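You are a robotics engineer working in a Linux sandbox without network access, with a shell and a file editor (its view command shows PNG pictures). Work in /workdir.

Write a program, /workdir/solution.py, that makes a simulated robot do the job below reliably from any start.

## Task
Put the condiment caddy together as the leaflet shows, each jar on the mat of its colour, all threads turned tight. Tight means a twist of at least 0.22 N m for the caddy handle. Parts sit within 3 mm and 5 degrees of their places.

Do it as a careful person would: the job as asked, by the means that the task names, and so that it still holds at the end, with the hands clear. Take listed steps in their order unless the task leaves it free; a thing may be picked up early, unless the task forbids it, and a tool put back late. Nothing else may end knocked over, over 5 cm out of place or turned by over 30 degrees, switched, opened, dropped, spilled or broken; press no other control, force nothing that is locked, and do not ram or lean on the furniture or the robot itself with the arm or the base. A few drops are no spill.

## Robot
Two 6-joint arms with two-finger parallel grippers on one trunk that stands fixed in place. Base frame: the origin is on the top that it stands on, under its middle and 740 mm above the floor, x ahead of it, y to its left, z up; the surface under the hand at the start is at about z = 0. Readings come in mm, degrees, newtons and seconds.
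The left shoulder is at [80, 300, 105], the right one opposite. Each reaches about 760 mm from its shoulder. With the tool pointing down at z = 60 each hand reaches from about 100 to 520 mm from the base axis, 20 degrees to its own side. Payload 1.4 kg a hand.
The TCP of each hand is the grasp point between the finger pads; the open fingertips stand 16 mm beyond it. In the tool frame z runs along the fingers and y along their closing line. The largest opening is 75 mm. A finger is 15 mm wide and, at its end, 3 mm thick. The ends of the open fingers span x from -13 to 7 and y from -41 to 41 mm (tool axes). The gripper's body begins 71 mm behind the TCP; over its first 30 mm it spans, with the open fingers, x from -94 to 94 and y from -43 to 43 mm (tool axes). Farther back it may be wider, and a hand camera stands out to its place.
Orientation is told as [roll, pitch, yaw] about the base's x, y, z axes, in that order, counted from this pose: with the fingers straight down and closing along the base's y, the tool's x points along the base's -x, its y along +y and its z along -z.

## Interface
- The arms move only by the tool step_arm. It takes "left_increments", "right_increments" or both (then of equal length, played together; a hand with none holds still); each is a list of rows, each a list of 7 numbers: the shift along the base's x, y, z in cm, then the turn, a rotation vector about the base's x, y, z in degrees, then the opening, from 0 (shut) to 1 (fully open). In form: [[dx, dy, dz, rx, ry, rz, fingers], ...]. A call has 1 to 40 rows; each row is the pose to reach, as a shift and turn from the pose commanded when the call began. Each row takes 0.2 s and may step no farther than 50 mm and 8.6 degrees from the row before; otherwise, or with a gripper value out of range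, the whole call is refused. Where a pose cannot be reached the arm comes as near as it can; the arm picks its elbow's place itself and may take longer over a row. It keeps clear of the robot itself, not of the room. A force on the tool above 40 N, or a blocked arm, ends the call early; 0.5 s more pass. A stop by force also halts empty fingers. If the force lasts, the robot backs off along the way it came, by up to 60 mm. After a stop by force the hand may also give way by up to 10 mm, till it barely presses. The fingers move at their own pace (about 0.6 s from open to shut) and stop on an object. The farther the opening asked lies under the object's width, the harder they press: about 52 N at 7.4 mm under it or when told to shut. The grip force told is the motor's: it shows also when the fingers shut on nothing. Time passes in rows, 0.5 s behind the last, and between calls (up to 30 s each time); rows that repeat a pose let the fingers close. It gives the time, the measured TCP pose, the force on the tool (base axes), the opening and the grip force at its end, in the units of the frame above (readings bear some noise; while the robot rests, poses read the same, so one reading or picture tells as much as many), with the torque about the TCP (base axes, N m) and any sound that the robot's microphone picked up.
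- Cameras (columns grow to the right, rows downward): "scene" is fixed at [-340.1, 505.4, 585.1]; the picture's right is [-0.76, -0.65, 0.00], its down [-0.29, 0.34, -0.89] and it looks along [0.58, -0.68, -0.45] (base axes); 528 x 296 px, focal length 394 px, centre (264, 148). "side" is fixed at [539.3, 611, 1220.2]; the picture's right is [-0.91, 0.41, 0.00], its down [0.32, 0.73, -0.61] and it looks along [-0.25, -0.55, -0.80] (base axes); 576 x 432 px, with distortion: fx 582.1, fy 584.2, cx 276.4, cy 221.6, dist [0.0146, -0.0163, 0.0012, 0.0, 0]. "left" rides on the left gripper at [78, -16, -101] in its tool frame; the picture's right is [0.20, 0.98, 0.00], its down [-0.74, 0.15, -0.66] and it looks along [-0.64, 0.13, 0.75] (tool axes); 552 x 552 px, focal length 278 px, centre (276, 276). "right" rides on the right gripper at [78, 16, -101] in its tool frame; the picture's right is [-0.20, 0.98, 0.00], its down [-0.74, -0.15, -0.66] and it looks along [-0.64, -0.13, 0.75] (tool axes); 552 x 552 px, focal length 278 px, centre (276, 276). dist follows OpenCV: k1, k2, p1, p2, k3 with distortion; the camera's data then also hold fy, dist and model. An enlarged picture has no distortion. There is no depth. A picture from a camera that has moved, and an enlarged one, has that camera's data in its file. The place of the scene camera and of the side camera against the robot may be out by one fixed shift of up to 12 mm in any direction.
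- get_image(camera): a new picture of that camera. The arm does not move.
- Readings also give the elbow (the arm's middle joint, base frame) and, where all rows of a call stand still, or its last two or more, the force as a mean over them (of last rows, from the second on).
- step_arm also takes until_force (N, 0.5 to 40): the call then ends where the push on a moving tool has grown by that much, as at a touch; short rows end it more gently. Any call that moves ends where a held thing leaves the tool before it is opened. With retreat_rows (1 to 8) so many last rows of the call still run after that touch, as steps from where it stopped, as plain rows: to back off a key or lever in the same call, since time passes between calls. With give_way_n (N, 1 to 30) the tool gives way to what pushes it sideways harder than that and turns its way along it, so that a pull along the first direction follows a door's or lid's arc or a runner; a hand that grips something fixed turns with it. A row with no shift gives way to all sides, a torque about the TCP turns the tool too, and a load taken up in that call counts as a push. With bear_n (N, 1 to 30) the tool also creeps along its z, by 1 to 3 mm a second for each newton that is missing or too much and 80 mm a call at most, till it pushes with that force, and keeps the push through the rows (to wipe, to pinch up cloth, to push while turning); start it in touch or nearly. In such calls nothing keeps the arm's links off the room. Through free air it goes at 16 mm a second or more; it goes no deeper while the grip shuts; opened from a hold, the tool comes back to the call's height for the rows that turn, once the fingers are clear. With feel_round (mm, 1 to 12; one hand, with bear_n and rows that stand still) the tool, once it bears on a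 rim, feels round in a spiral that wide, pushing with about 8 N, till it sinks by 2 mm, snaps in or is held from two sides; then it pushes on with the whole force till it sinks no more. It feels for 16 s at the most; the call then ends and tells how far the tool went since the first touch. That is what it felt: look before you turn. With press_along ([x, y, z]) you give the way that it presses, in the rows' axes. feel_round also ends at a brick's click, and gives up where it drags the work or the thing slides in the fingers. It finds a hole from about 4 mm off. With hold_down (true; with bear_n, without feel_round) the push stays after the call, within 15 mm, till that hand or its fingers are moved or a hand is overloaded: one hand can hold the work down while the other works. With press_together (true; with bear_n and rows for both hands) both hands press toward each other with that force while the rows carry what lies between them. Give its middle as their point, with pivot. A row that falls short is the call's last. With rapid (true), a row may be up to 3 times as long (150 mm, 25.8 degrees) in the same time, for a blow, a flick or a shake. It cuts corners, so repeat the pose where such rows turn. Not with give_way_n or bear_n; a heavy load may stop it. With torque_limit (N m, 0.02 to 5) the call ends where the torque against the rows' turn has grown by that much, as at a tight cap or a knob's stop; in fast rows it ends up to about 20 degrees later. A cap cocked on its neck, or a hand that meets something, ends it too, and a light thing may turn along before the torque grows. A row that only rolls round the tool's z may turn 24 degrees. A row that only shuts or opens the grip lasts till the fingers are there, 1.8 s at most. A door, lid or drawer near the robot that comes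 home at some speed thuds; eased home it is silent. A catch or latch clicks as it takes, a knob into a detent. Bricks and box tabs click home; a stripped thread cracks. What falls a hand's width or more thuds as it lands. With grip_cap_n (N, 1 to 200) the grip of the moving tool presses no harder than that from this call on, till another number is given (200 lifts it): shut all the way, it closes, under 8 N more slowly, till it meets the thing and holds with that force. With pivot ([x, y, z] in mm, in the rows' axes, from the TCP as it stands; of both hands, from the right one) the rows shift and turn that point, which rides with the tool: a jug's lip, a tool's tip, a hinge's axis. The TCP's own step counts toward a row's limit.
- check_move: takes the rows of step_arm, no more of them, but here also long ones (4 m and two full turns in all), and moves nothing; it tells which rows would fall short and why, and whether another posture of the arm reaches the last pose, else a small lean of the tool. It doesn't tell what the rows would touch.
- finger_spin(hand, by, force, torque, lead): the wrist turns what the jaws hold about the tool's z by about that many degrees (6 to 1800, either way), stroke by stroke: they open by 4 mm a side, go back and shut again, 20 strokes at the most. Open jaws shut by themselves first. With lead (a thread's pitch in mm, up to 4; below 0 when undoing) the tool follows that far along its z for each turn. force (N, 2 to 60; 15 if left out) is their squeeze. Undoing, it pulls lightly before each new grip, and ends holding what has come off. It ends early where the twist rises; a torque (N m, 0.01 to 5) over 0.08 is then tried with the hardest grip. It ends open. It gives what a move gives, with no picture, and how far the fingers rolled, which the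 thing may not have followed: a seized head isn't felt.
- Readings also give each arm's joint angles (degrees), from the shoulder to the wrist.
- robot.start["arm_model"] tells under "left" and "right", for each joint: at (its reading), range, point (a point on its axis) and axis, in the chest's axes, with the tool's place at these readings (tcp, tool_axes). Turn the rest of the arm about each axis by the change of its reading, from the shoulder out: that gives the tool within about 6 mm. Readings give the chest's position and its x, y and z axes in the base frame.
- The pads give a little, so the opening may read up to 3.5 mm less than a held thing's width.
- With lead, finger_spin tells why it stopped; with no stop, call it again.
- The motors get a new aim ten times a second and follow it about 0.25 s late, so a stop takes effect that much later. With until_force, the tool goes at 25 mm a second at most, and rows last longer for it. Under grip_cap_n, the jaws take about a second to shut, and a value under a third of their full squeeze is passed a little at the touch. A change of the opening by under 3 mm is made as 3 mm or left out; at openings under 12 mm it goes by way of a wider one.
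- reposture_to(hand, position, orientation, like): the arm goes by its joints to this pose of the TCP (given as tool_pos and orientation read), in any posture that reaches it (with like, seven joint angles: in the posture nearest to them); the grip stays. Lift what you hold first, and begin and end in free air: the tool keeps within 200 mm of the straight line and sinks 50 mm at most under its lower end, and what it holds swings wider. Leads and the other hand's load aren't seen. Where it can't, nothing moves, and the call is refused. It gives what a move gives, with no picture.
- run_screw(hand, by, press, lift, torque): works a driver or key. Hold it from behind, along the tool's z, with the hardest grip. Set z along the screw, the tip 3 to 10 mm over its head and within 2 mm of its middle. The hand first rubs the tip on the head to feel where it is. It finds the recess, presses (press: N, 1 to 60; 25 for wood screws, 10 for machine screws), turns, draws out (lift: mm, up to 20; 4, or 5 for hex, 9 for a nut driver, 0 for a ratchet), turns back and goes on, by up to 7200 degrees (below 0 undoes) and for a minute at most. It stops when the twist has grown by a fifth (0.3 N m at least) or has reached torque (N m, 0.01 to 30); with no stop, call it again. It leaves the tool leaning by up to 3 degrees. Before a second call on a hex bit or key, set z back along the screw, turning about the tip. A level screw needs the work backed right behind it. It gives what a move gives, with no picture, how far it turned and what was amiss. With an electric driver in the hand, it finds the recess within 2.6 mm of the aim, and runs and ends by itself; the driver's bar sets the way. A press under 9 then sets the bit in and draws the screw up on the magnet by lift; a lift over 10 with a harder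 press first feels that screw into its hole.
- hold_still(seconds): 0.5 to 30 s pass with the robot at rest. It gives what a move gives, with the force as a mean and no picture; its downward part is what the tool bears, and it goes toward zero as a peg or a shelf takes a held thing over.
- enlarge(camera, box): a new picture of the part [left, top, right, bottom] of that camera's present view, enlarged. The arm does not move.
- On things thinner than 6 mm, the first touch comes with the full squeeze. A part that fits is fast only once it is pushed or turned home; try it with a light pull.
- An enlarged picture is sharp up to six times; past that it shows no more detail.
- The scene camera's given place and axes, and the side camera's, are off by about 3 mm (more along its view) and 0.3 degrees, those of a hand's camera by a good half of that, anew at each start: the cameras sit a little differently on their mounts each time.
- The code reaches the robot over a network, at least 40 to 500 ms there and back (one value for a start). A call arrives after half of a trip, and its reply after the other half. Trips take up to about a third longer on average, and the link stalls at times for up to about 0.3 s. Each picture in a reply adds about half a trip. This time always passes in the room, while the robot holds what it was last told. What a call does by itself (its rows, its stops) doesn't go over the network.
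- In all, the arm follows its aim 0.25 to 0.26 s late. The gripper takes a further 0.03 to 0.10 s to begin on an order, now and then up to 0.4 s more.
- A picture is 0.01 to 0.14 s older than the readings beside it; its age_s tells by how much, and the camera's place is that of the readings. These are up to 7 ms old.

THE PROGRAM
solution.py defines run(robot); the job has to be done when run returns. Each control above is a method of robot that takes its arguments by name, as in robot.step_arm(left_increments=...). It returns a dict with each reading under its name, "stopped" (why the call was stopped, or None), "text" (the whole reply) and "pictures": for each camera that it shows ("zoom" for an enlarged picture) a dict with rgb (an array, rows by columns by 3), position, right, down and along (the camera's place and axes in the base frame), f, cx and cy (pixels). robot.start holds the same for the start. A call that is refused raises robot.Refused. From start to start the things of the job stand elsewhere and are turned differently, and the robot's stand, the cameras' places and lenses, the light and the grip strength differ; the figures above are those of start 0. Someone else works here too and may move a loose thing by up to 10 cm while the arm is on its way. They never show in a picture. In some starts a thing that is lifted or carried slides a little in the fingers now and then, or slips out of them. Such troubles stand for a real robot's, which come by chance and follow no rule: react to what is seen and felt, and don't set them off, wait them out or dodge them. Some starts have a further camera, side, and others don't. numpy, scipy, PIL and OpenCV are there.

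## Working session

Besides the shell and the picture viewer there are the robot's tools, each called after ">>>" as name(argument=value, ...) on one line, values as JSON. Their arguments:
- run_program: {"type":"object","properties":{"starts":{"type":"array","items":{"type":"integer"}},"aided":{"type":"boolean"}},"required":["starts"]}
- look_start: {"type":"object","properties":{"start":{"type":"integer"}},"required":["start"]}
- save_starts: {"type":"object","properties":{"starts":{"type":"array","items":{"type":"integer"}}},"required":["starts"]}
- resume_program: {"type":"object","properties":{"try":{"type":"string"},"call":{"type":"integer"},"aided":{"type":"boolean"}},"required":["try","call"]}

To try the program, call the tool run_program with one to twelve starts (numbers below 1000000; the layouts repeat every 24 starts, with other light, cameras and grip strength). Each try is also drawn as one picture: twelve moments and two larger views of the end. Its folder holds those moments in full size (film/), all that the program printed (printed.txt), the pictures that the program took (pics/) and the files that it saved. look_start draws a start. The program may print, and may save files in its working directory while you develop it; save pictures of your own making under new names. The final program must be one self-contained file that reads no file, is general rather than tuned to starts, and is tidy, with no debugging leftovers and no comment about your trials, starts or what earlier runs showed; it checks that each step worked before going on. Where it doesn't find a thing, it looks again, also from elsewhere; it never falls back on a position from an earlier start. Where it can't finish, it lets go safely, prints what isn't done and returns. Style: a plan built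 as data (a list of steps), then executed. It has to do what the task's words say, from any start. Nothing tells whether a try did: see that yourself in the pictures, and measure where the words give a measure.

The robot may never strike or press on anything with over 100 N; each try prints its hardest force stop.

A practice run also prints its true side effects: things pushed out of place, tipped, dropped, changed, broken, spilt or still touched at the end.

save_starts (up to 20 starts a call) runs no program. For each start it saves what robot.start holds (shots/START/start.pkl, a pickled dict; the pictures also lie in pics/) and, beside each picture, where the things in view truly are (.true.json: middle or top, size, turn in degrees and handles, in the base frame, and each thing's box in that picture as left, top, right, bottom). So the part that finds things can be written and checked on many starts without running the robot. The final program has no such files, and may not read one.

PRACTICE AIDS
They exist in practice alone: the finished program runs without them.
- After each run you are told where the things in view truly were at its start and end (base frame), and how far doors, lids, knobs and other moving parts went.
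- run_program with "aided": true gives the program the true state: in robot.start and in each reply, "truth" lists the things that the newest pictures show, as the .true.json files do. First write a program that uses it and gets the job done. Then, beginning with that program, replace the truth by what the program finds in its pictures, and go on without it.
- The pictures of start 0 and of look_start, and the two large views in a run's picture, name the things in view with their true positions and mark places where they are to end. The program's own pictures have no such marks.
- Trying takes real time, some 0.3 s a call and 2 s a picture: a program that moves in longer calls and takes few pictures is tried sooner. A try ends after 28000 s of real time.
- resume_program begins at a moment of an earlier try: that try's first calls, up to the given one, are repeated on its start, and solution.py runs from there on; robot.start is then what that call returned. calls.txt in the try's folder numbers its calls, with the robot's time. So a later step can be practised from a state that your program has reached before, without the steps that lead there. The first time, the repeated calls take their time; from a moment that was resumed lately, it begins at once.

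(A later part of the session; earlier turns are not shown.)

>>> run_program(starts=[45,46,61,300,305,311,318,322])

```text
start 45: the program ran to its end; ended at 1670 s after 740 calls; force stops 0; side effects: none; picture: runs/039_start45/film.png
truly, at the start (base frame, mm): caddy base middle [315.0, -45.0, 42.0], turned -90.0 degrees; ring plate middle [451.0, 273.0, 12.0], turned -174.0 degrees; brass pillar middle [458.0, -162.0, 22.0], turned 151.0 degrees; condiment spoon middle [394.0, -193.0, 69.0], turned -93.0 degrees; chilli flake jar middle [132.0, 27.0, 35.0], turned -12.0 degrees; jar lid middle [243.0, -355.0, 15.0], turned -38.0 degrees; brass pillar middle [397.0, -445.0, 22.0], turned 27.0 degrees; condiment spoon middle [392.0, -235.0, 69.0], turned -93.0 degrees; sugar jar middle [466.0, -30.0, 35.0], turned 108.0 degrees; jar lid middle [281.0, 268.0, 15.0], turned -29.0 degrees; brass pillar middle [178.0, -520.0, 22.0], turned -157.0 degrees; condiment spoon middle [383.0, -282.0, 68.0], turned -87.0 degrees; fish sauce jar middle [218.0, 144.0, 35.0], turned 147.0 degrees; jar lid middle [424.0, 444.0, 15.0], turned 36.0 degrees; brass pillar middle [256.0, -280.0, 22.0], turned -118.0 degrees; condiment spoon middle [384.0, -315.0, 69.0], turned -93.0 degrees
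truly, at the end (base frame, mm): caddy base middle [315.0, -45.0, 42.0], turned -90.0 degrees; ring plate middle [314.0, -45.0, 59.0], turned -180.0 degrees; brass pillar middle [314.0, 38.0, 35.0], turned -165.0 degrees; condiment spoon middle [397.0, -128.0, 72.0], turned -90.0 degrees; chilli flake jar middle [269.0, -2.0, 57.0], turned -42.0 degrees; jar lid middle [357.0, -89.0, 100.0], turned 7.0 degrees; brass pillar middle [396.0, -44.0, 35.0], turned 71.0 degrees; condiment spoon middle [233.0, -128.0, 72.0], turned -89.0 degrees; sugar jar middle [270.0, -90.0, 57.0], turned 137.0 degrees; jar lid middle [269.0, -91.0, 100.0], turned -90.0 degrees; brass pillar middle [315.0, -127.0, 35.0], turned -67.0 degrees; condiment spoon middle [396.0, 38.0, 72.0], turned -83.0 degrees; fish sauce jar middle [358.0, -89.0, 57.0], turned 101.0 degrees; jar lid middle [269.0, -3.0, 100.0], turned -40.0 degrees; brass pillar middle [233.0, -45.0, 35.0], turned -59.0 degrees; condiment spoon middle [232.0, 36.0, 72.0], turned -93.0 degrees
spoon 3: the right arm has been held back; looking again
handle: the handle does not go in; looking again
handle: the handle does not go in; looking again
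The caddy is put together.

start 46: the program ran to its end; ended at 1168 s after 510 calls; force stops 0; side effects: none; picture: runs/039_start46/film.png
truly, at the start (base frame, mm): caddy base middle [335.0, 86.0, 42.0], turned 1.0 degrees; ring plate middle [479.0, 399.0, 12.0], turned -179.0 degrees; brass pillar middle [230.0, -293.0, 22.0], turned -159.0 degrees; condiment spoon middle [464.0, -70.0, 69.0], turned -88.0 degrees; chilli flake jar middle [112.0, -116.0, 35.0], turned 150.0 degrees; jar lid middle [341.0, -191.0, 15.0], turned -61.0 degrees; brass pillar middle [181.0, -303.0, 22.0], turned 108.0 degrees; condiment spoon middle [466.0, -112.0, 69.0], turned -88.0 degrees; sugar jar middle [193.0, 447.0, 35.0], turned -3.0 degrees; jar lid middle [265.0, 354.0, 15.0], turned -133.0 degrees; brass pillar middle [302.0, -293.0, 22.0], turned -124.0 degrees; condiment spoon middle [467.0, -154.0, 69.0], turned -88.0 degrees; fish sauce jar middle [404.0, 245.0, 35.0], turned -114.0 degrees; jar lid middle [244.0, 258.0, 15.0], turned 131.0 degrees; brass pillar middle [467.0, -20.0, 22.0], turned 61.0 degrees; condiment spoon middle [469.0, -196.0, 69.0], turned -88.0 degrees
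truly, at the end (base frame, mm): caddy base middle [335.0, 86.0, 42.0], turned 1.0 degrees; ring plate middle [334.0, 86.0, 59.0], turned 90.0 degrees; brass pillar middle [334.0, 167.0, 35.0], turned -68.0 degrees; condiment spoon middle [416.0, 169.0, 72.0], turned -1.0 degrees; chilli flake jar middle [290.0, 41.0, 57.0], turned -165.0 degrees; jar lid middle [378.0, 41.0, 100.0], turned -31.0 degrees; brass pillar middle [336.0, 3.0, 35.0], turned -161.0 degrees; condiment spoon middle [252.0, 167.0, 72.0], turned -2.0 degrees; sugar jar middle [378.0, 42.0, 57.0], turned -93.0 degrees; jar lid middle [290.0, 129.0, 100.0], turned -178.0 degrees; brass pillar middle [417.0, 86.0, 35.0], turned -78.0 degrees; condiment spoon middle [254.0, 3.0, 72.0], turned 1.0 degrees; fish sauce jar middle [377.0, 130.0, 57.0], turned -143.0 degrees; jar lid middle [377.0, 129.0, 100.0], turned 101.0 degrees; brass pillar middle [254.0, 84.0, 35.0], turned 46.0 degrees; condiment spoon middle [418.0, 5.0, 72.0], turned 1.0 degrees
handle: the left arm has been held back; looking again
The caddy is put together.

start 61: the program ran to its end; ended at 1168 s after 534 calls; force stops 0; side effects: none; picture: runs/039_start61/film.png
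truly, at the start (base frame, mm): caddy base middle [347.0, -8.0, 42.0], turned -161.0 degrees; ring plate middle [452.0, 265.0, 12.0], turned -24.0 degrees; brass pillar middle [440.0, -162.0, 22.0], turned 28.0 degrees; condiment spoon middle [403.0, -310.0, 69.0], turned -92.0 degrees; chilli flake jar middle [108.0, -180.0, 35.0], turned -89.0 degrees; jar lid middle [91.0, -502.0, 15.0], turned 117.0 degrees; brass pillar middle [291.0, -284.0, 22.0], turned -117.0 degrees; condiment spoon middle [404.0, -358.0, 69.0], turned -90.0 degrees; sugar jar middle [85.0, -47.0, 35.0], turned 84.0 degrees; jar lid middle [229.0, 184.0, 15.0], turned -77.0 degrees; brass pillar middle [444.0, -277.0, 22.0], turned 49.0 degrees; condiment spoon middle [404.0, -401.0, 69.0], turned -90.0 degrees; fish sauce jar middle [130.0, 146.0, 35.0], turned 171.0 degrees; jar lid middle [262.0, 319.0, 15.0], turned 149.0 degrees; brass pillar middle [362.0, -261.0, 22.0], turned 58.0 degrees; condiment spoon middle [406.0, -441.0, 69.0], turned -90.0 degrees
truly, at the end (base frame, mm): caddy base middle [347.0, -8.0, 42.0], turned -161.0 degrees; ring plate middle [346.0, -8.0, 59.0], turned -71.0 degrees; brass pillar middle [425.0, 18.0, 35.0], turned 149.0 degrees; condiment spoon middle [296.0, -112.0, 72.0], turned -162.0 degrees; chilli flake jar middle [373.0, 48.0, 57.0], turned -68.0 degrees; jar lid middle [318.0, -65.0, 100.0], turned -105.0 degrees; brass pillar middle [269.0, -33.0, 35.0], turned -69.0 degrees; condiment spoon middle [398.0, 96.0, 72.0], turned -162.0 degrees; sugar jar middle [291.0, 20.0, 57.0], turned 177.0 degrees; jar lid middle [373.0, 46.0, 100.0], turned -90.0 degrees; brass pillar middle [321.0, 70.0, 35.0], turned 67.0 degrees; condiment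 spoon middle [450.0, -59.0, 72.0], turned -159.0 degrees; fish sauce jar middle [318.0, -65.0, 57.0], turned 129.0 degrees; jar lid middle [290.0, 19.0, 100.0], turned 77.0 degrees; brass pillar middle [374.0, -86.0, 35.0], turned 31.0 degrees; condiment spoon middle [243.0, 45.0, 72.0], turned -160.0 degrees
pillar 2: the right arm was stopped: stopped in row 12 (right hand): the held thing left the tool; the commanded pose is now the measured one; looking again
The caddy is put together.

start 300: the program ran to its end; ended at 1230 s after 574 calls; force stops 0; side effects: none; picture: runs/039_start300/film.png
truly, at the start (base frame, mm): caddy base middle [315.0, 155.0, 42.0], turned -90.0 degrees; ring plate middle [462.0, 543.0, 12.0], turned -74.0 degrees; brass pillar middle [219.0, -222.0, 22.0], turned -8.0 degrees; condiment spoon middle [406.0, -1.0, 69.0], turned -70.0 degrees; chilli flake jar middle [462.0, 104.0, 35.0], turned 85.0 degrees; jar lid middle [281.0, -35.0, 15.0], turned 120.0 degrees; brass pillar middle [319.0, -348.0, 22.0], turned 9.0 degrees; condiment spoon middle [421.0, -40.0, 69.0], turned -70.0 degrees; sugar jar middle [446.0, 333.0, 35.0], turned 48.0 degrees; jar lid middle [147.0, 188.0, 15.0], turned 78.0 degrees; brass pillar middle [194.0, 58.0, 22.0], turned -89.0 degrees; condiment spoon middle [435.0, -80.0, 69.0], turned -70.0 degrees; fish sauce jar middle [183.0, 454.0, 35.0], turned -140.0 degrees; jar lid middle [136.0, 563.0, 15.0], turned -110.0 degrees; brass pillar middle [204.0, -351.0, 22.0], turned -142.0 degrees; condiment spoon middle [449.0, -119.0, 69.0], turned -70.0 degrees
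truly, at the end (base frame, mm): caddy base middle [315.0, 155.0, 42.0], turned -90.0 degrees; ring plate middle [315.0, 156.0, 59.0], turned -90.0 degrees; brass pillar middle [315.0, 73.0, 35.0], turned 52.0 degrees; condiment spoon middle [398.0, 73.0, 72.0], turned -91.0 degrees; chilli flake jar middle [269.0, 200.0, 57.0], turned 56.0 degrees; jar lid middle [359.0, 112.0, 100.0], turned 150.0 degrees; brass pillar middle [234.0, 156.0, 35.0], turned 99.0 degrees; condiment spoon middle [396.0, 237.0, 72.0], turned -88.0 degrees; sugar jar middle [270.0, 112.0, 57.0], turned 3.0 degrees; jar lid middle [270.0, 199.0, 100.0], turned 154.0 degrees; brass pillar middle [397.0, 155.0, 35.0], turned -138.0 degrees; condiment spoon middle [232.0, 236.0, 72.0], turned -89.0 degrees; fish sauce jar middle [359.0, 113.0, 57.0], turned 75.0 degrees; jar lid middle [358.0, 199.0, 100.0], turned 159.0 degrees; brass pillar middle [316.0, 237.0, 35.0], turned 24.0 degrees; condiment spoon middle [234.0, 72.0, 72.0], turned -90.0 degrees
ring plate: the left arm was stopped: stopped in row 6 (left hand): the held thing left the tool; the commanded pose is now the measured one; looking again
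brown jar: the left arm was stopped: stopped in row 6 (left hand): the held thing left the tool; the commanded pose is now the measured one; looking again
The caddy is put together.

start 305: the program ran to its end; ended at 924 s after 460 calls; force stops 0; side effects: none; picture: runs/039_start305/film.png
truly, at the start (base frame, mm): caddy base middle [291.0, -263.0, 42.0], turned -89.0 degrees; ring plate middle [439.0, 63.0, 12.0], turned -109.0 degrees; brass pillar middle [477.0, -628.0, 22.0], turned -97.0 degrees; condiment spoon middle [404.0, -420.0, 69.0], turned -90.0 degrees; chilli flake jar middle [440.0, -206.0, 35.0], turned -174.0 degrees; jar lid middle [222.0, -467.0, 15.0], turned 175.0 degrees; brass pillar middle [161.0, -635.0, 22.0], turned 164.0 degrees; condiment spoon middle [404.0, -462.0, 69.0], turned -90.0 degrees; sugar jar middle [123.0, -185.0, 35.0], turned -114.0 degrees; jar lid middle [149.0, 52.0, 15.0], turned -33.0 degrees; brass pillar middle [374.0, -716.0, 22.0], turned -142.0 degrees; condiment spoon middle [404.0, -504.0, 69.0], turned -90.0 degrees; fish sauce jar middle [252.0, -70.0, 35.0], turned 8.0 degrees; jar lid middle [234.0, 114.0, 15.0], turned 79.0 degrees; brass pillar middle [204.0, -402.0, 22.0], turned -40.0 degrees; condiment spoon middle [404.0, -546.0, 69.0], turned -90.0 degrees
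truly, at the end (base frame, mm): caddy base middle [291.0, -263.0, 42.0], turned -89.0 degrees; ring plate middle [291.0, -264.0, 59.0], turned -178.0 degrees; brass pillar middle [288.0, -181.0, 35.0], turned -65.0 degrees; condiment spoon middle [376.0, -343.0, 72.0], turned -89.0 degrees; chilli flake jar middle [245.0, -221.0, 57.0], turned -173.0 degrees; jar lid middle [333.0, -219.0, 100.0], turned -123.0 degrees; brass pillar middle [293.0, -345.0, 35.0], turned -134.0 degrees; condiment spoon middle [212.0, -347.0, 72.0], turned -87.0 degrees; sugar jar middle [247.0, -309.0, 57.0], turned -142.0 degrees; jar lid middle [336.0, -308.0, 100.0], turned -105.0 degrees; brass pillar middle [209.0, -265.0, 35.0], turned -96.0 degrees; condiment spoon middle [371.0, -178.0, 72.0], turned -88.0 degrees; fish sauce jar middle [335.0, -307.0, 57.0], turned -35.0 degrees; jar lid middle [248.0, -308.0, 100.0], turned 20.0 degrees; brass pillar middle [373.0, -261.0, 35.0], turned 7.0 degrees; condiment spoon middle [208.0, -184.0, 72.0], turned -87.0 degrees
The caddy is put together.

start 311: the program ran to its end; ended at 1844 s after 765 calls; force stops 0; side effects: none; picture: runs/039_start311/film.png
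truly, at the start (base frame, mm): caddy base middle [300.0, 254.0, 42.0], turned -89.0 degrees; ring plate middle [462.0, 622.0, 12.0], turned -129.0 degrees; brass pillar middle [444.0, 351.0, 22.0], turned 56.0 degrees; condiment spoon middle [386.0, 80.0, 69.0], turned -98.0 degrees; chilli flake jar middle [157.0, -172.0, 35.0], turned -107.0 degrees; jar lid middle [389.0, -256.0, 15.0], turned -114.0 degrees; brass pillar middle [437.0, -95.0, 22.0], turned 71.0 degrees; condiment spoon middle [380.0, 39.0, 69.0], turned -98.0 degrees; sugar jar middle [113.0, 614.0, 35.0], turned 91.0 degrees; jar lid middle [227.0, 709.0, 15.0], turned 95.0 degrees; brass pillar middle [414.0, -188.0, 22.0], turned 160.0 degrees; condiment spoon middle [374.0, -3.0, 69.0], turned -98.0 degrees; fish sauce jar middle [272.0, 484.0, 35.0], turned -141.0 degrees; jar lid middle [218.0, 611.0, 15.0], turned 124.0 degrees; brass pillar middle [487.0, 101.0, 22.0], turned 123.0 degrees; condiment spoon middle [368.0, -44.0, 69.0], turned -98.0 degrees
truly, at the end (base frame, mm): caddy base middle [288.0, 347.0, 42.0], turned -88.0 degrees; ring plate middle [288.0, 347.0, 59.0], turned -178.0 degrees; brass pillar middle [291.0, 266.0, 35.0], turned 43.0 degrees; chilli flake jar middle [242.0, 389.0, 57.0], turned -1.0 degrees; jar lid middle [245.0, 302.0, 100.0], turned 8.0 degrees; brass pillar middle [206.0, 345.0, 35.0], turned 148.0 degrees; condiment spoon middle [372.0, 268.0, 72.0], turned -90.0 degrees; sugar jar middle [245.0, 302.0, 57.0], turned 18.0 degrees; jar lid middle [243.0, 389.0, 100.0], turned 51.0 degrees; brass pillar middle [285.0, 429.0, 35.0], turned -123.0 degrees; condiment spoon middle [204.0, 427.0, 72.0], turned -89.0 degrees; fish sauce jar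 middle [333.0, 304.0, 57.0], turned 145.0 degrees; jar lid middle [333.0, 304.0, 100.0], turned 66.0 degrees; brass pillar middle [371.0, 350.0, 35.0], turned -115.0 degrees; condiment spoon middle [368.0, 431.0, 72.0], turned -90.0 degrees; chilli vinegar jar middle [330.0, 392.0, 57.0], turned -138.0 degrees
pillar 1: the base is not where it should be; looking again
The caddy is put together.

start 318: the program ran to its end; ended at 1130 s after 568 calls; force stops 0; side effects: none; picture: runs/039_start318/film.png
truly, at the start (base frame, mm): caddy base middle [330.0, 273.0, 42.0], turned -82.0 degrees; ring plate middle [528.0, 576.0, 12.0], turned 145.0 degrees; brass pillar middle [265.0, 33.0, 22.0], turned -2.0 degrees; condiment spoon middle [440.0, 67.0, 69.0], turned -90.0 degrees; chilli flake jar middle [74.0, 96.0, 35.0], turned -99.0 degrees; jar lid middle [237.0, -296.0, 15.0], turned 144.0 degrees; brass pillar middle [338.0, -239.0, 22.0], turned -29.0 degrees; condiment spoon middle [440.0, 25.0, 69.0], turned -90.0 degrees; sugar jar middle [344.0, 537.0, 35.0], turned 155.0 degrees; jar lid middle [281.0, 440.0, 15.0], turned -9.0 degrees; brass pillar middle [170.0, -182.0, 22.0], turned -56.0 degrees; condiment spoon middle [440.0, -17.0, 69.0], turned -90.0 degrees; fish sauce jar middle [224.0, 670.0, 35.0], turned -25.0 degrees; jar lid middle [139.0, 455.0, 15.0], turned -59.0 degrees; brass pillar middle [440.0, -162.0, 22.0], turned 114.0 degrees; condiment spoon middle [440.0, -59.0, 69.0], turned -90.0 degrees
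truly, at the end (base frame, mm): caddy base middle [330.0, 273.0, 42.0], turned -82.0 degrees; ring plate middle [330.0, 273.0, 59.0], turned 98.0 degrees; brass pillar middle [341.0, 192.0, 35.0], turned 21.0 degrees; condiment spoon middle [260.0, 181.0, 72.0], turned -83.0 degrees; chilli flake jar middle [279.0, 311.0, 57.0], turned -46.0 degrees; jar lid middle [291.0, 224.0, 100.0], turned -118.0 degrees; brass pillar middle [248.0, 262.0, 35.0], turned 53.0 degrees; condiment spoon middle [423.0, 203.0, 72.0], turned -82.0 degrees; sugar jar middle [291.0, 223.0, 57.0], turned 88.0 degrees; jar lid middle [367.0, 323.0, 100.0], turned -31.0 degrees; brass pillar middle [411.0, 283.0, 35.0], turned 11.0 degrees; condiment spoon middle [401.0, 365.0, 72.0], turned -82.0 degrees; fish sauce jar middle [378.0, 235.0, 57.0], turned -92.0 degrees; jar lid middle [280.0, 310.0, 100.0], turned -127.0 degrees; brass pillar middle [320.0, 354.0, 35.0], turned 137.0 degrees; condiment spoon middle [238.0, 344.0, 72.0], turned -81.0 degrees
The caddy is put together.

start 322: the program ran to its end; ended at 1047 s after 476 calls; force stops 0; side effects: none; picture: runs/039_start322/film.png
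truly, at the start (base frame, mm): caddy base middle [342.0, -190.0, 42.0], turned -86.0 degrees; ring plate middle [443.0, 170.0, 12.0], turned -163.0 degrees; brass pillar middle [253.0, -659.0, 22.0], turned -76.0 degrees; condiment spoon middle [404.0, -420.0, 69.0], turned -90.0 degrees; chilli flake jar middle [238.0, -561.0, 35.0], turned -47.0 degrees; jar lid middle [499.0, -673.0, 15.0], turned -61.0 degrees; brass pillar middle [447.0, -461.0, 22.0], turned 115.0 degrees; condiment spoon middle [404.0, -462.0, 69.0], turned -90.0 degrees; sugar jar middle [150.0, 45.0, 35.0], turned 97.0 degrees; jar lid middle [144.0, 210.0, 15.0], turned -122.0 degrees; brass pillar middle [322.0, -532.0, 22.0], turned -126.0 degrees; condiment spoon middle [404.0, -504.0, 69.0], turned -90.0 degrees; fish sauce jar middle [76.0, -115.0, 35.0], turned 177.0 degrees; jar lid middle [160.0, -40.0, 15.0], turned 112.0 degrees; brass pillar middle [342.0, -641.0, 22.0], turned -27.0 degrees; condiment spoon middle [404.0, -546.0, 69.0], turned -90.0 degrees
truly, at the end (base frame, mm): caddy base middle [342.0, -190.0, 42.0], turned -86.0 degrees; ring plate middle [341.0, -190.0, 59.0], turned -176.0 degrees; brass pillar middle [347.0, -271.0, 35.0], turned -12.0 degrees; condiment spoon middle [428.0, -267.0, 72.0], turned -85.0 degrees; chilli flake jar middle [293.0, -150.0, 57.0], turned 47.0 degrees; jar lid middle [299.0, -239.0, 100.0], turned 33.0 degrees; brass pillar middle [423.0, -184.0, 35.0], turned 134.0 degrees; condiment spoon middle [418.0, -103.0, 72.0], turned -85.0 degrees; sugar jar middle [300.0, -238.0, 57.0], turned 41.0 degrees; jar lid middle [294.0, -150.0, 100.0], turned 136.0 degrees; brass pillar middle [336.0, -108.0, 35.0], turned -93.0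 degrees; condiment spoon middle [266.0, -277.0, 72.0], turned -86.0 degrees; fish sauce jar middle [388.0, -232.0, 57.0], turned 151.0 degrees; jar lid middle [387.0, -233.0, 100.0], turned 56.0 degrees; brass pillar middle [260.0, -195.0, 35.0], turned 97.0 degrees; condiment spoon middle [255.0, -114.0, 72.0], turned -86.0 degrees
The caddy is put together.
```

View /workdir/runs/039_start45/film.png

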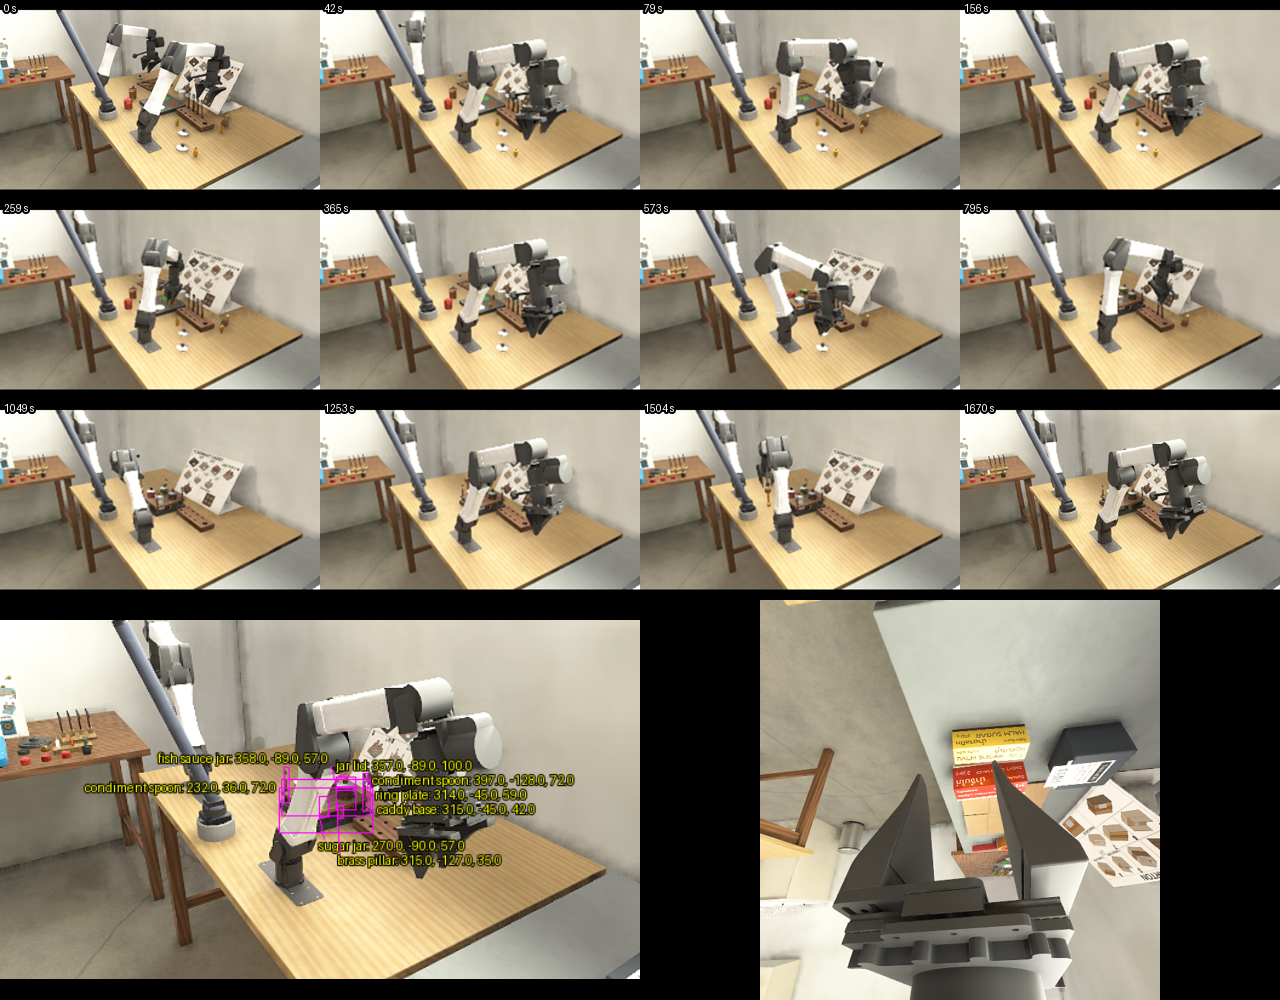

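View /workdir/runs/039_start311/film.png

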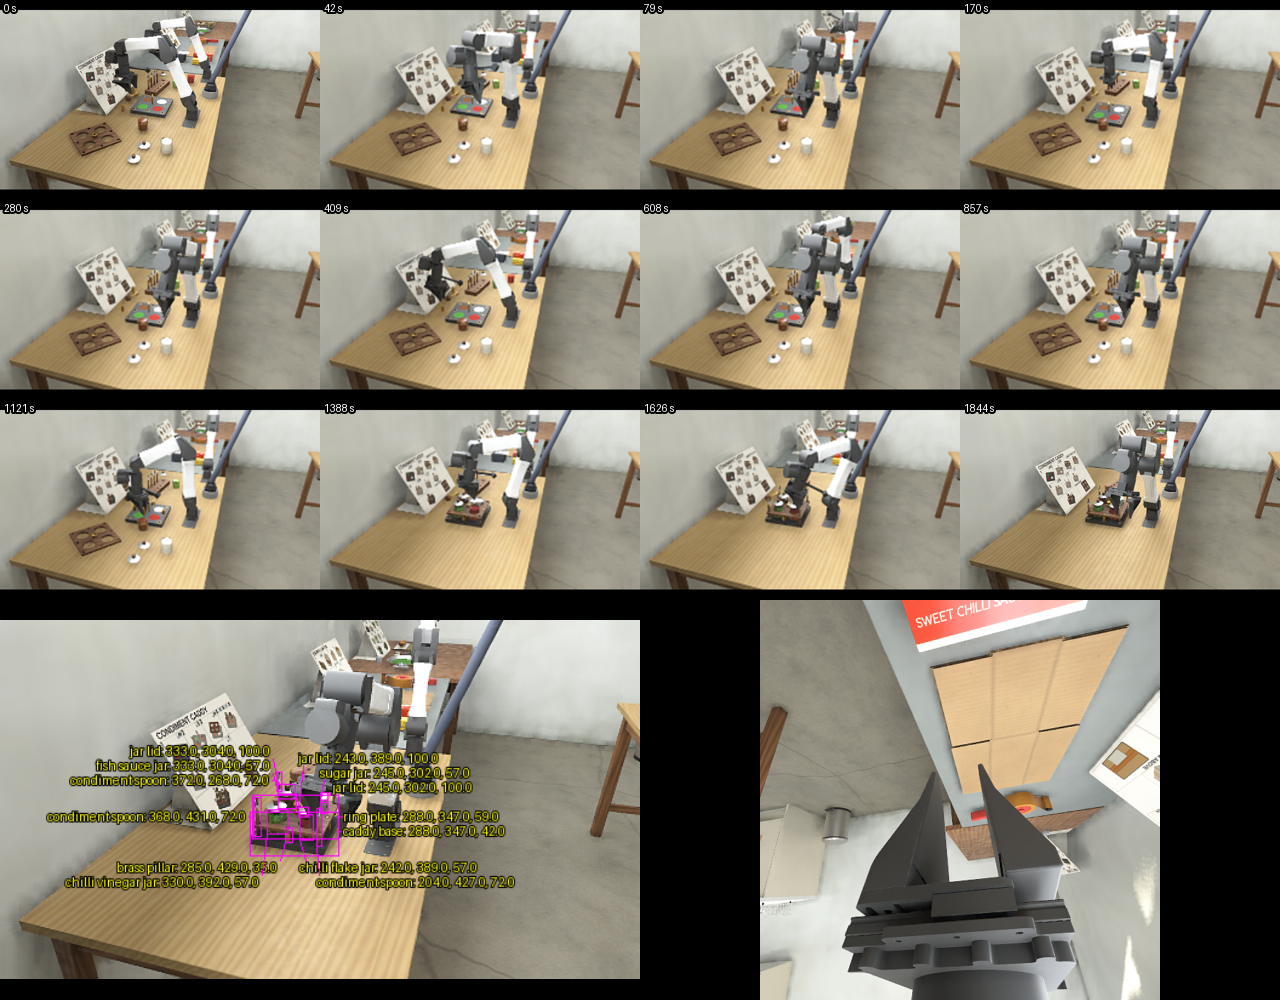

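```bash
cd /workdir; ls runs/039_start45 runs/039_start45/film | head -40; tail -30 runs/039_start45/calls.txt | cut -c1-220
```

```text
runs/039_start45:
calls.txt
film
film.png
pics
printed.txt
solution.py

runs/039_start45/film:
00_0s.png
01_42s.png
02_79s.png
03_156s.png
04_259s.png
05_365s.png
06_573s.png
07_795s.png
08_1049s.png
09_1253s.png
10_1504s.png
11_1670s.png
711 1578.8 s step_arm
712 1584.2 s step_arm
713 1585.4 s step_arm
714 1587.2 s step_arm
715 1592.6 s step_arm
716 1594.0 s step_arm
717 1599.4 s step_arm
718 1601.3 s step_arm
719 1606.7 s step_arm
720 1608.0 s step_arm
721 1613.4 s step_arm
722 1615.3 s step_arm
723 1620.7 s step_arm
724 1622.0 s step_arm
725 1627.6 s step_arm
726 1628.8 s step_arm
727 1630.2 s step_arm
728 1635.6 s step_arm
729 1637.0 s step_arm
730 1642.4 s step_arm
731 1643.8 s step_arm
732 1649.2 s step_arm
733 1650.6 s step_arm
734 1655.1 s step_arm
735 1656.5 s step_arm
736 1658.5 s step_arm
737 1659.8 s step_arm
738 1662.0 s step_arm
739 1662.2 s get_image
740 1669.7 s step_arm
```

```bash
cd /workdir && cat lib/sheet.py; for s in 45 46 61 300 305 311 318 322; do echo $s: $(ls runs/039_start$s/pics/*.png | tail -4 | xargs -n1 basename); done; grep -n "def screw\|def tighten\|def handle\|def thread" src/*.py
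```

```text
import sys,glob,cv2,numpy as np,re
run,a,b=sys.argv[1],int(sys.argv[2]),int(sys.argv[3]); step=int(sys.argv[4]) if len(sys.argv)>4 else 1; size=int(sys.argv[5]) if len(sys.argv)>5 else 200
F=sorted((int(f.split('/')[-1].split('_')[0]),f) for f in glob.glob(f'/workdir/runs/{run}/pics/*.png'))
F=[x for x in F if a<=x[0]<=b][::step]; ims=[]
for n,f in F:
    im=cv2.resize(cv2.imread(f),(size,size),interpolation=cv2.INTER_AREA); cv2.putText(im,f.split('/')[-1][:-4],(2,13),0,.45,(0,0,255),1); ims.append(im)
c=1600//size
while len(ims)%c: ims.append(0*ims[0])
cv2.imwrite('/workdir/pics/m1.png',np.vstack([np.hstack(ims[i:i+c]) for i in range(0,len(ims),c)])); print(len(F))
45: 737_right.png 744_right.png 751_right.png 795_right.png
46: 509_left.png 511_left.png 514_left.png 560_left.png
61: 520_left.png 522_left.png 524_left.png 579_left.png
300: 569_left.png 571_left.png 574_left.png 620_left.png
305: 447_right.png 450_right.png 452_right.png 503_right.png
311: 765_left.png 767_left.png 769_left.png 822_left.png
318: 560_left.png 565_left.png 570_left.png 614_left.png
322: 461_right.png 468_right.png 474_right.png 523_right.png
src/h_job.py:306:    def screw(self, arm, seat):
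```

```bash
cd /workdir && cat src/h_job.py
```

```text
# ---------------------------------------------------------------- the work

ANY_TILT = (0, 10, 20, 30, 40, 50)
EASY, DETOUR, HOPELESS = 7.0, 3.0, 15.0
PRESS, TOO_DEEP = 3.0, 9.0
TRIES = 20
TIGHTENING, THREAD = 0.55, 4.5
WOBBLES = [(0, 0, 0), (-2.5, 0, 1.5), (2.5, 0, -1.5), (-5, 0, 0), (5, 0, 0), (0, 2.5, 0), (0, -2.5, 0)]


@dataclass
class Step:
    """Put a part on its seat on the base.  Going in, it passes rims at these heights above the seat."""
    text: str
    kind: Kind
    seat: np.ndarray
    rims: tuple
    tilts: tuple = ANY_TILT
    then: object = None


class Crank:
    """A hand's strokes round the upright axis of a seat.  Angles count from where the hand was at first."""

    def __init__(self, space, seat):
        self.arm = arm = space.arm
        self.origin, self.centre = arm.tool, seat.pose[:3, 3]
        self.opening = arm.width + SPARE_OPENING + 5
        self.low, self.high = free_arc(space, self.origin, self.centre, self.opening)

    @property
    def angle(self):
        return wrapped(heading(self.arm.tool[:3, 1]) - heading(self.origin[:3, 1]))

    def tool_at(self, angle, height):
        return swung(raised(self.origin, height - self.origin[2, 3]), self.centre, angle)

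    def swing(self, angle, height=None, **options):
        height = self.arm.tool[2, 3] if height is None else height
        poses = [self.tool_at(each, height) for each in np.linspace(self.angle, angle, 9)[1:]]
        return self.arm.sweep(self.arm.through(poses), **options)

    def regrip(self, angle, lower=0.0):
        """Let go, swing to an angle and take hold again."""
        arm, height = self.arm, self.origin[2, 3] - lower
        thing, arm.load = arm.load, None
        arm.grip(self.opening)
        self.swing(angle, height)
        arm.settle(self.tool_at(angle, height), 2.0)
        arm.grip(0)
        arm.load, arm.hold = thing, inverse(arm.tool) @ thing.pose


class Job(Bench):

    def __init__(self, robot):
        super().__init__(robot)
        self.carry = None
        self.placed = {}
        self.tries = collections.Counter()

    def undone(self):
        return [step for step in PLAN if self.placed.get(step.text) not in self.caddy]

    # ------------------------------------------------------------ choosing

    def easiest(self, things, seat, tilts, bound=math.inf, stand_in=None):
        """The easiest way to bring one of some things to a seat."""
        best = Carry(math.inf)
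        for thing, arm in itertools.product(things, self.arms):
            space = Space(arm, self.others(stand_in or thing), self.other(arm), parked(self.other(arm)))
            carry = best_carry(space, thing, seat, tilts, min(bound, best.cost))
            best = carry if carry.cost < best.cost else best
        return best

    def clearings(self, thing, radius, near):
        """Free places on the table, the handiest first."""
        obstacles = Obstacles(self.others(thing) + BODY)
        rated, chosen = [], []
        for place in [tuple(near), *itertools.product(range(150, 421, 30), range(-360, 361, 30))]:
            room = obstacles.distance(np.array([(*place, 5.0), (*place, 60)]), radius + 90)
            room = min(room, self.inland(place) - 20) - radius
            if room > 20:
                rated.append((math.dist(place, near) + 6000 / room, place))
        for _, place in sorted(rated):
            if len(chosen) < 8 and all(math.dist(place, each) > 80 for each in chosen):
                chosen.append(place)
        return chosen

    def spots(self, thing, near):
        """Free seats where a thing can stand for a while."""
        if thing.kind is not SPOON:
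            radius = 135 if thing.kind is PLATE else 25
            return [Seat(None, shift(x, y, 0)) for x, y in self.clearings(thing, radius, near)]
        others = self.others(thing)
        seats = [Seat(rack, hole, (RACK_TOP - hole[2, 3],))
                 for rack in others if rack.kind is RACK for hole in RACK_HOLES]
        return [seat for seat in seats if all(apart(seat.pose, other.pose) > 15 for other in filter(in_hole, others))]

    def rearranging(self, thing):
        """A carry that lays a thing down where there is room to stand it up; a lid so that it tips back on its plug."""
        best = Carry(math.inf)
        slope = 55 if thing.kind is LID else 90
        level = Thing(thing.kind, turn(unit(np.cross(Z, thing.pose[:3, 2])), slope - lean(thing.pose)) @ thing.pose)
        centred = shift(*-level.middle()[:2], -level.underside()) @ level.pose
        places = self.clearings(thing, 60, (300, thing.pose[1, 3] / 2))[:3]
        for (x, y), yaw in itertools.product(places, range(0, 360, 45)):
            seat = Seat(None, standing(x, y, 0, yaw) @ centred, spin=thing.kind.spin)
            carry = self.easiest([thing], seat, ANY_TILT, best.cost)
            best = carry if carry.arm else best
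        return best

    def making_room(self, places, wanted):
        """A carry that takes another part out of the way of some places."""
        def nearness(thing):
            return Obstacles([thing]).distance(np.array(places), 90)

        for thing in sorted((each for each in self.loose() if each.kind not in (wanted, RACK)), key=nearness):
            if nearness(thing) < 90:
                carries = [self.easiest([thing], spot, ANY_TILT) for spot in self.spots(thing, thing.pose[:2, 3])
                           if min(math.dist(spot.pose[:3, 3], place) for place in places) > 150]
                if not any(carry.arm for carry in carries) and not thing.upright():
                    carries = [self.rearranging(thing)]
                if any(carry.arm for carry in carries):
                    return min(carries, key=lambda carry: carry.cost)
        return Carry(math.inf)

    def choose(self, step, seat):
        """The next carry for a step: to the seat itself, or to a spot from where that is easier."""
        things = [thing for thing in self.loose() if thing.kind is step.kind]
        if not things:
            raise Trouble(f"no {step.kind.name} is seen")
        onto_base = inverse(seat.support.pose)
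        things = [thing for thing in things if np.abs(carried(onto_base, thing.middle())[:2]).max() < 100] or things
        best = self.easiest([thing for thing in things if thing.upright() or step.tilts is ANY_TILT], seat, step.tilts)
        bound = best.cost - DETOUR
        for thing in things if best.cost > EASY else []:
            for spot in self.spots(thing, (thing.pose[:2, 3] + seat.pose[:2, 3]) / 2):
                carry = self.easiest([thing], spot, ANY_TILT, bound)
                if carry.arm:
                    there = Thing(step.kind, carry.seat.pose)
                    onward = self.easiest([there], seat, step.tilts, bound - carry.cost, thing)
                    if onward.arm:
                        best, bound = carry, carry.cost + onward.cost
        for thing in things:
            if best.cost > HOPELESS and not thing.upright():
                best = min(best, self.rearranging(thing), key=lambda carry: carry.cost)
        if not best.arm:
            best = self.making_room([thing.middle() for thing in things] + [seat.pose[:3, 3]], step.kind)
        return best

    # ------------------------------------------------------------ handling

    def take(self, carry):
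        arm, thing = carry.arm, carry.thing
        thing.pose = carry.take
        sink = 0.0 if thing.upright() else SINK

        def grasp(height=0.0):
            return raised(thing.pose @ inverse(carry.hold), height)

        self.park(self.other(arm))
        arm.opening = opening_for(carry.width)
        self.go(arm, arm.solve_leaning(grasp(TAKE_RISE + 30)))
        self.locate(arm.look(), thing)
        arm.glide([grasp(TAKE_RISE + 15), grasp(TAKE_RISE)])
        if arm.lower(grasp(), sink) > SHORT + 1:
            raise Trouble(f"the fingers do not get round the {thing.kind.name}")
        with contextlib.suppress(Trouble):
            self.locate(arm.look(), thing, 4)
        arm.settle(grasp(-sink), 1.5)
        arm.grip(0)
        if thing.kind is SPOON and carry.width == SPOON.width and abs(arm.width - BOWL_DEPTH) < 2:
            if not by_the_flat(SPOON, carry.hold):
                self.note_flat_bowl(carry)
        elif not -5 < arm.width - carry.width < 5:
            arm.grip(opening_for(carry.width))
            raise Trouble(f"the grip on the {thing.kind.name} failed")
        arm.load, arm.hold = thing, inverse(arm.tool) @ thing.pose
        arm.hold[1, 3] -= carried(arm.hold, inverse(arm.hold)[2, 3] * Z)[1]

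    def note_flat_bowl(self, carry):
        """A spoon's bowl has turned flat between the pads: see which way, and turn its seat to match."""
        views, spoon = [carry.arm.look()], carry.thing
        quarter = max((turn(Z, 90), turn(Z, -90)),
                      key=lambda T: fit(views, Thing(SPOON, spoon.pose @ T), self.others(spoon), SWUNG).quality)
        spoon.pose, carry.seat.local = spoon.pose @ quarter, carry.seat.local @ quarter

    def lift(self, arm):
        width, up = arm.width, arm.load.pose[:3, 2] if arm.load.upright() else Z
        arm.slide(shift(TAKE_RISE * up) @ arm.tool, 8)
        self.refresh_hold(arm.look(), not arm.load.upright())
        if arm.width < width - 5:
            raise Trouble(f"the {arm.load.kind.name} has slid out of its grip")

    def aim(self, arm, seat, jolted=False):
        view = arm.look()
        self.refresh_hold(view, jolted)
        if seat.support:
            self.follow(view, seat.support)

    def put(self, arm, seat):
        """Bring the thing in the hand down on a seat.  Where it lands on a rim, try again a little to the side."""
        thing, rim, wobble = arm.load, seat.rims[0], WOBBLES[0]

        def goal(height):
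            tool = raised(seat.pose @ inverse(arm.hold), height)
            aside = turn(Z, heading(tool[:3, 1]) - 90)[:3, :2] @ wobble[:2]
            return stepped(tool, np.r_[aside, 0, 0, wobble[2]])

        self.go(arm, arm.solve_leaning(goal(rim + 24)))
        self.aim(arm, seat)
        for wobble in WOBBLES:
            arm.slide(goal(rim + 8), 6)
            arm.settle(goal(rim + 8), 2.5)
            self.aim(arm, seat, any(wobble) and thing.kind is not SPOON)
            arm.slide(goal(rim + 3), 6)
            arm.settle(goal(rim + 3), 1.0)
            stages = [each - 6 for each in seat.rims if 12 < each <= rim] + [0]
            if all(-TOO_DEEP < arm.lower(goal(stage), PRESS) < SHORT for stage in stages) or not seat.support:
                return
            height = thing.pose[2, 3] - seat.pose[2, 3]
            rim = min((each for each in seat.rims if each > height - 8), default=seat.rims[0])
        raise Trouble(f"the {thing.kind.name} does not go in")

    def let_go(self, arm, thing, seat):
        arm.load = None
        thing.pose = seat.pose @ turn(Z, heading((inverse(seat.pose) @ thing.pose)[:, 0]))
        arm.rise(60, arm.width + 1 + SPARE_OPENING)

    def check(self, arm, thing, seat):
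        """See that a thing has stayed where it was put."""
        view = arm.look()
        if seat.support and thing.kind is not PLATE:
            self.follow(view, seat.support)
        self.refresh(view, thing, 4)
        if seat.support and not seat.bears(thing):
            raise Trouble(f"the {thing.kind.name} is off its seat")

    def empty(self, arm):
        """Get clear of whatever the hand has met, and set down what it still holds: upright, or else as it hangs."""
        thing = arm.load
        if thing and arm.width > EMPTY and thing.underside() < ROD_TOP and arm.held_down():
            arm.load = None
            arm.grip(arm.width + 1 + SPARE_OPENING)
        arm.rise(40)
        if arm.load and arm.width < EMPTY:
            self.things.remove(thing)
            arm.load = None
        if not arm.load:
            return
        space, here = self.space(arm), thing.pose[:2, 3]
        seats = self.spots(thing, here) + [Seat(None, shift(*(place - here), -thing.underside()) @ thing.pose)
                                           for place in self.clearings(thing, 60, here)]
        for seat in seats:
            cost, seat = best_seating(space, arm.hold, arm.width + 1, seat)
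            if cost < math.inf and arm.width > EMPTY:
                with contextlib.suppress(Trouble):
                    self.put(arm, seat)
                    return self.let_go(arm, thing, seat)
        raise Trouble(f"the {thing.kind.name} could not be set down")

    def shove(self, arm, tool, way):
        self.park(self.other(arm))
        arm.opening = 0
        self.go(arm, arm.solve_leaning(raised(tool, TAKE_RISE + 30)))
        arm.glide([raised(tool, TAKE_RISE + 15), raised(tool, TAKE_RISE)])
        arm.settle(raised(tool, TAKE_RISE), 1.0)
        if arm.lower(tool, SINK) < SHORT + 1:
            arm.slide(shift(way) @ tool, 5, until_force=GENTLE)
            arm.glide([shift(5 * Z - 6 * unit(way)) @ arm.tool])
        arm.rise(60)

    def free_one(self, kind):
        """Push a thing of a kind that lies hemmed in on the table toward the open, with shut fingertips."""
        for thing in (each for each in self.loose() if each.kind is kind and each.underside() < 7):
            spaces = [[Space(arm, things, self.other(arm), parked(self.other(arm)))
                       for things in (self.things, self.others(thing))] for arm in self.arms]
            for start, way in shoves(thing, self.others(thing), heading(self.caddy[0].pose[:3, 0]))[:90:3]:
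                for space, beside in spaces if self.inland(thing.middle()[:2] + way[:2]) > 40 else []:
                    tool = shoving_stance(space, beside, start, way)
                    if tool is not None:
                        return self.shove(space.arm, tool, way)

    # ------------------------------------------------------------ turning a part on its seat

    def twist(self, arm, seat):
        """Turn a spoon until it faces the same way as the base; its bowl can be gripped anew every quarter turn."""
        spoon, crank = arm.load, Crank(self.space(arm), seat)

        def amiss():
            return wrapped(heading(seat.support.pose[:3, 0]) - heading(spoon.pose[:3, 0]))

        for _ in range(5):
            if crank.low <= crank.angle + amiss() <= crank.high or crank.high - crank.low < 90:
                break
            way = math.copysign(1, amiss())
            crank.swing(crank.high if way > 0 else crank.low)
            crank.regrip(crank.angle - 90 * way)
        for _ in range(2):
            if abs(amiss()) > 1.5:
                crank.swing(np.clip(crank.angle + amiss(), crank.low, crank.high))

    def screw(self, arm, seat):
        """Start the handle's thread, try it with a pull, and turn it until two strokes in a row end at the torque."""
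        crank = Crank(self.space(arm), seat)
        if crank.high - crank.low < 40:
            raise Trouble("the hand has no room to turn the handle")
        for _ in range(3):
            arm.slide(crank.tool_at(crank.angle, crank.origin[2, 3] - 5), 3)
            crank.swing(crank.low)
            if arm.held_down():
                break
            crank.swing(crank.high)
        else:
            raise Trouble("the handle's thread does not catch")
        stops = 0
        for _ in range(7 * 360 // (crank.high - crank.low)):
            crank.regrip(crank.high, 3)
            if arm.width < HANDLE.width - 6:
                raise Trouble("the grip on the handle failed")
            stops = stops + 1 if crank.swing(crank.low, torque_limit=TIGHTENING) else 0
            if stops == 2:
                seat.local = raised(seat.local, -THREAD)
                return
        raise Trouble("the handle does not get tight")

    # ------------------------------------------------------------ one step of the plan

    def attempt(self, step, seat):
        """Carry a part to its seat or nearer to it."""
        self.carry = None
        carry = self.choose(step, seat)
        if not carry.arm:
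            self.free_one(step.kind)
            raise Trouble(f"no hand could bring a {step.kind.name} to its place")
        self.carry = carry
        arm, thing, reached = carry.arm, carry.thing, carry.seat
        home = reached.support is seat.support
        self.take(carry)
        if not reached.bears(thing):
            self.lift(arm)
            self.put(arm, reached)
        if home and step.then:
            step.then(self, arm, reached)
        self.let_go(arm, thing, reached)
        self.check(arm, thing, reached)
        if home:
            self.caddy.append(thing)
            self.placed[step.text] = thing

    def recover(self, step, seat):
        """After a failed attempt: mark the poses that were tried, empty the hand and find out how things stand."""
        carry, doubted = self.carry, [thing for thing in self.loose() if thing.kind is step.kind]
        if carry:
            carry.arm.failures += [pose @ inverse(carry.hold) for pose in (carry.take, carry.seat.pose)]
            self.empty(carry.arm)
            doubted = [carry.thing]
        self.search(doubted, Thing(step.kind, seat.pose))

    def do(self, step):
        """Work at a step until it is done, or until an earlier one is seen to have come undone."""
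        seat = Seat(self.caddy[0], step.seat, step.rims, ROUND if step.then else step.kind.spin, bool(step.then))
        for arm in self.arms:
            arm.failures = []
        action, count = self.attempt, len(self.caddy)
        while len(self.caddy) == count:
            self.tries[step.text] += 1
            if self.tries[step.text] > TRIES:
                raise Trouble(f"{step.text} has been tried too often")
            try:
                action(step, seat)
                action = self.attempt
            except Trouble as trouble:
                print(f"{step.text}: {trouble}; looking again")
                action = self.recover

    def withdraw(self):
        """Set down whatever is still held, and bring both hands clear."""
        for arm in self.arms:
            for _ in range(3):
                with contextlib.suppress(Trouble):
                    if arm.load:
                        self.empty(arm)
                    self.park(arm)


PLAN = [
    *[Step(f"pillar {n}", PILLAR, shift(x, y, BASE_TOP - 9), (9,)) for n, (x, y) in enumerate(SIDE_SOCKETS, 1)],
    Step("ring plate", PLATE, shift(0, 0, PLATE_SEAT), (ROD_TOP - PLATE_SEAT, 9)),
    *[Step(f"{name} jar", JARS[name], shift(x, y, BASE_TOP), (33,)) for name, ((x, y), _) in MATS.items()],
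    *[Step(f"lid on the {name} jar", LID, shift(x, y, BASE_TOP + 63.5), (6.5,)) for name, ((x, y), _) in MATS.items()],
    *[Step(f"spoon {n}", SPOON, shift(x, y, BASE_TOP - 10), (43, 10), then=Job.twist)
      for n, (x, y) in enumerate(CORNER_SOCKETS, 1)],
    Step("handle", HANDLE, shift(0, 0, ROD_TOP - 8.5), (8.5,), (30,), Job.screw),
]


def run(robot):
    job = Job(robot)
    try:
        job.get_bearings()
        while job.undone():
            job.do(job.undone()[0])
        print("The caddy is put together.")
    except Trouble as trouble:
        print(f"Giving up: {trouble}.  Not done: " + ", ".join(step.text for step in job.undone()))
    finally:
        job.withdraw()
```

```bash
cd /workdir && cat > lib/ends.py <<'E'
import sys,glob,cv2,numpy as np
ims=[]
for run in sys.argv[1:]:
    F=sorted((int(f.split('/')[-1].split('_')[0]),f) for f in glob.glob(f'/workdir/runs/{run}/pics/*.png'))
    im=cv2.resize(cv2.imread(F[-1][1]),(480,480),interpolation=cv2.INTER_AREA); cv2.putText(im,run,(2,18),0,.6,(0,0,255),2); ims.append(im)
while len(ims)%4: ims.append(0*ims[0])
cv2.imwrite('/workdir/pics/m1.png',np.vstack([np.hstack(ims[i:i+4]) for i in range(0,len(ims),4)]))
E
python3 lib/ends.py 039_start{45,46,61,300,305,311,318,322}
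```

```text
(no output)
```

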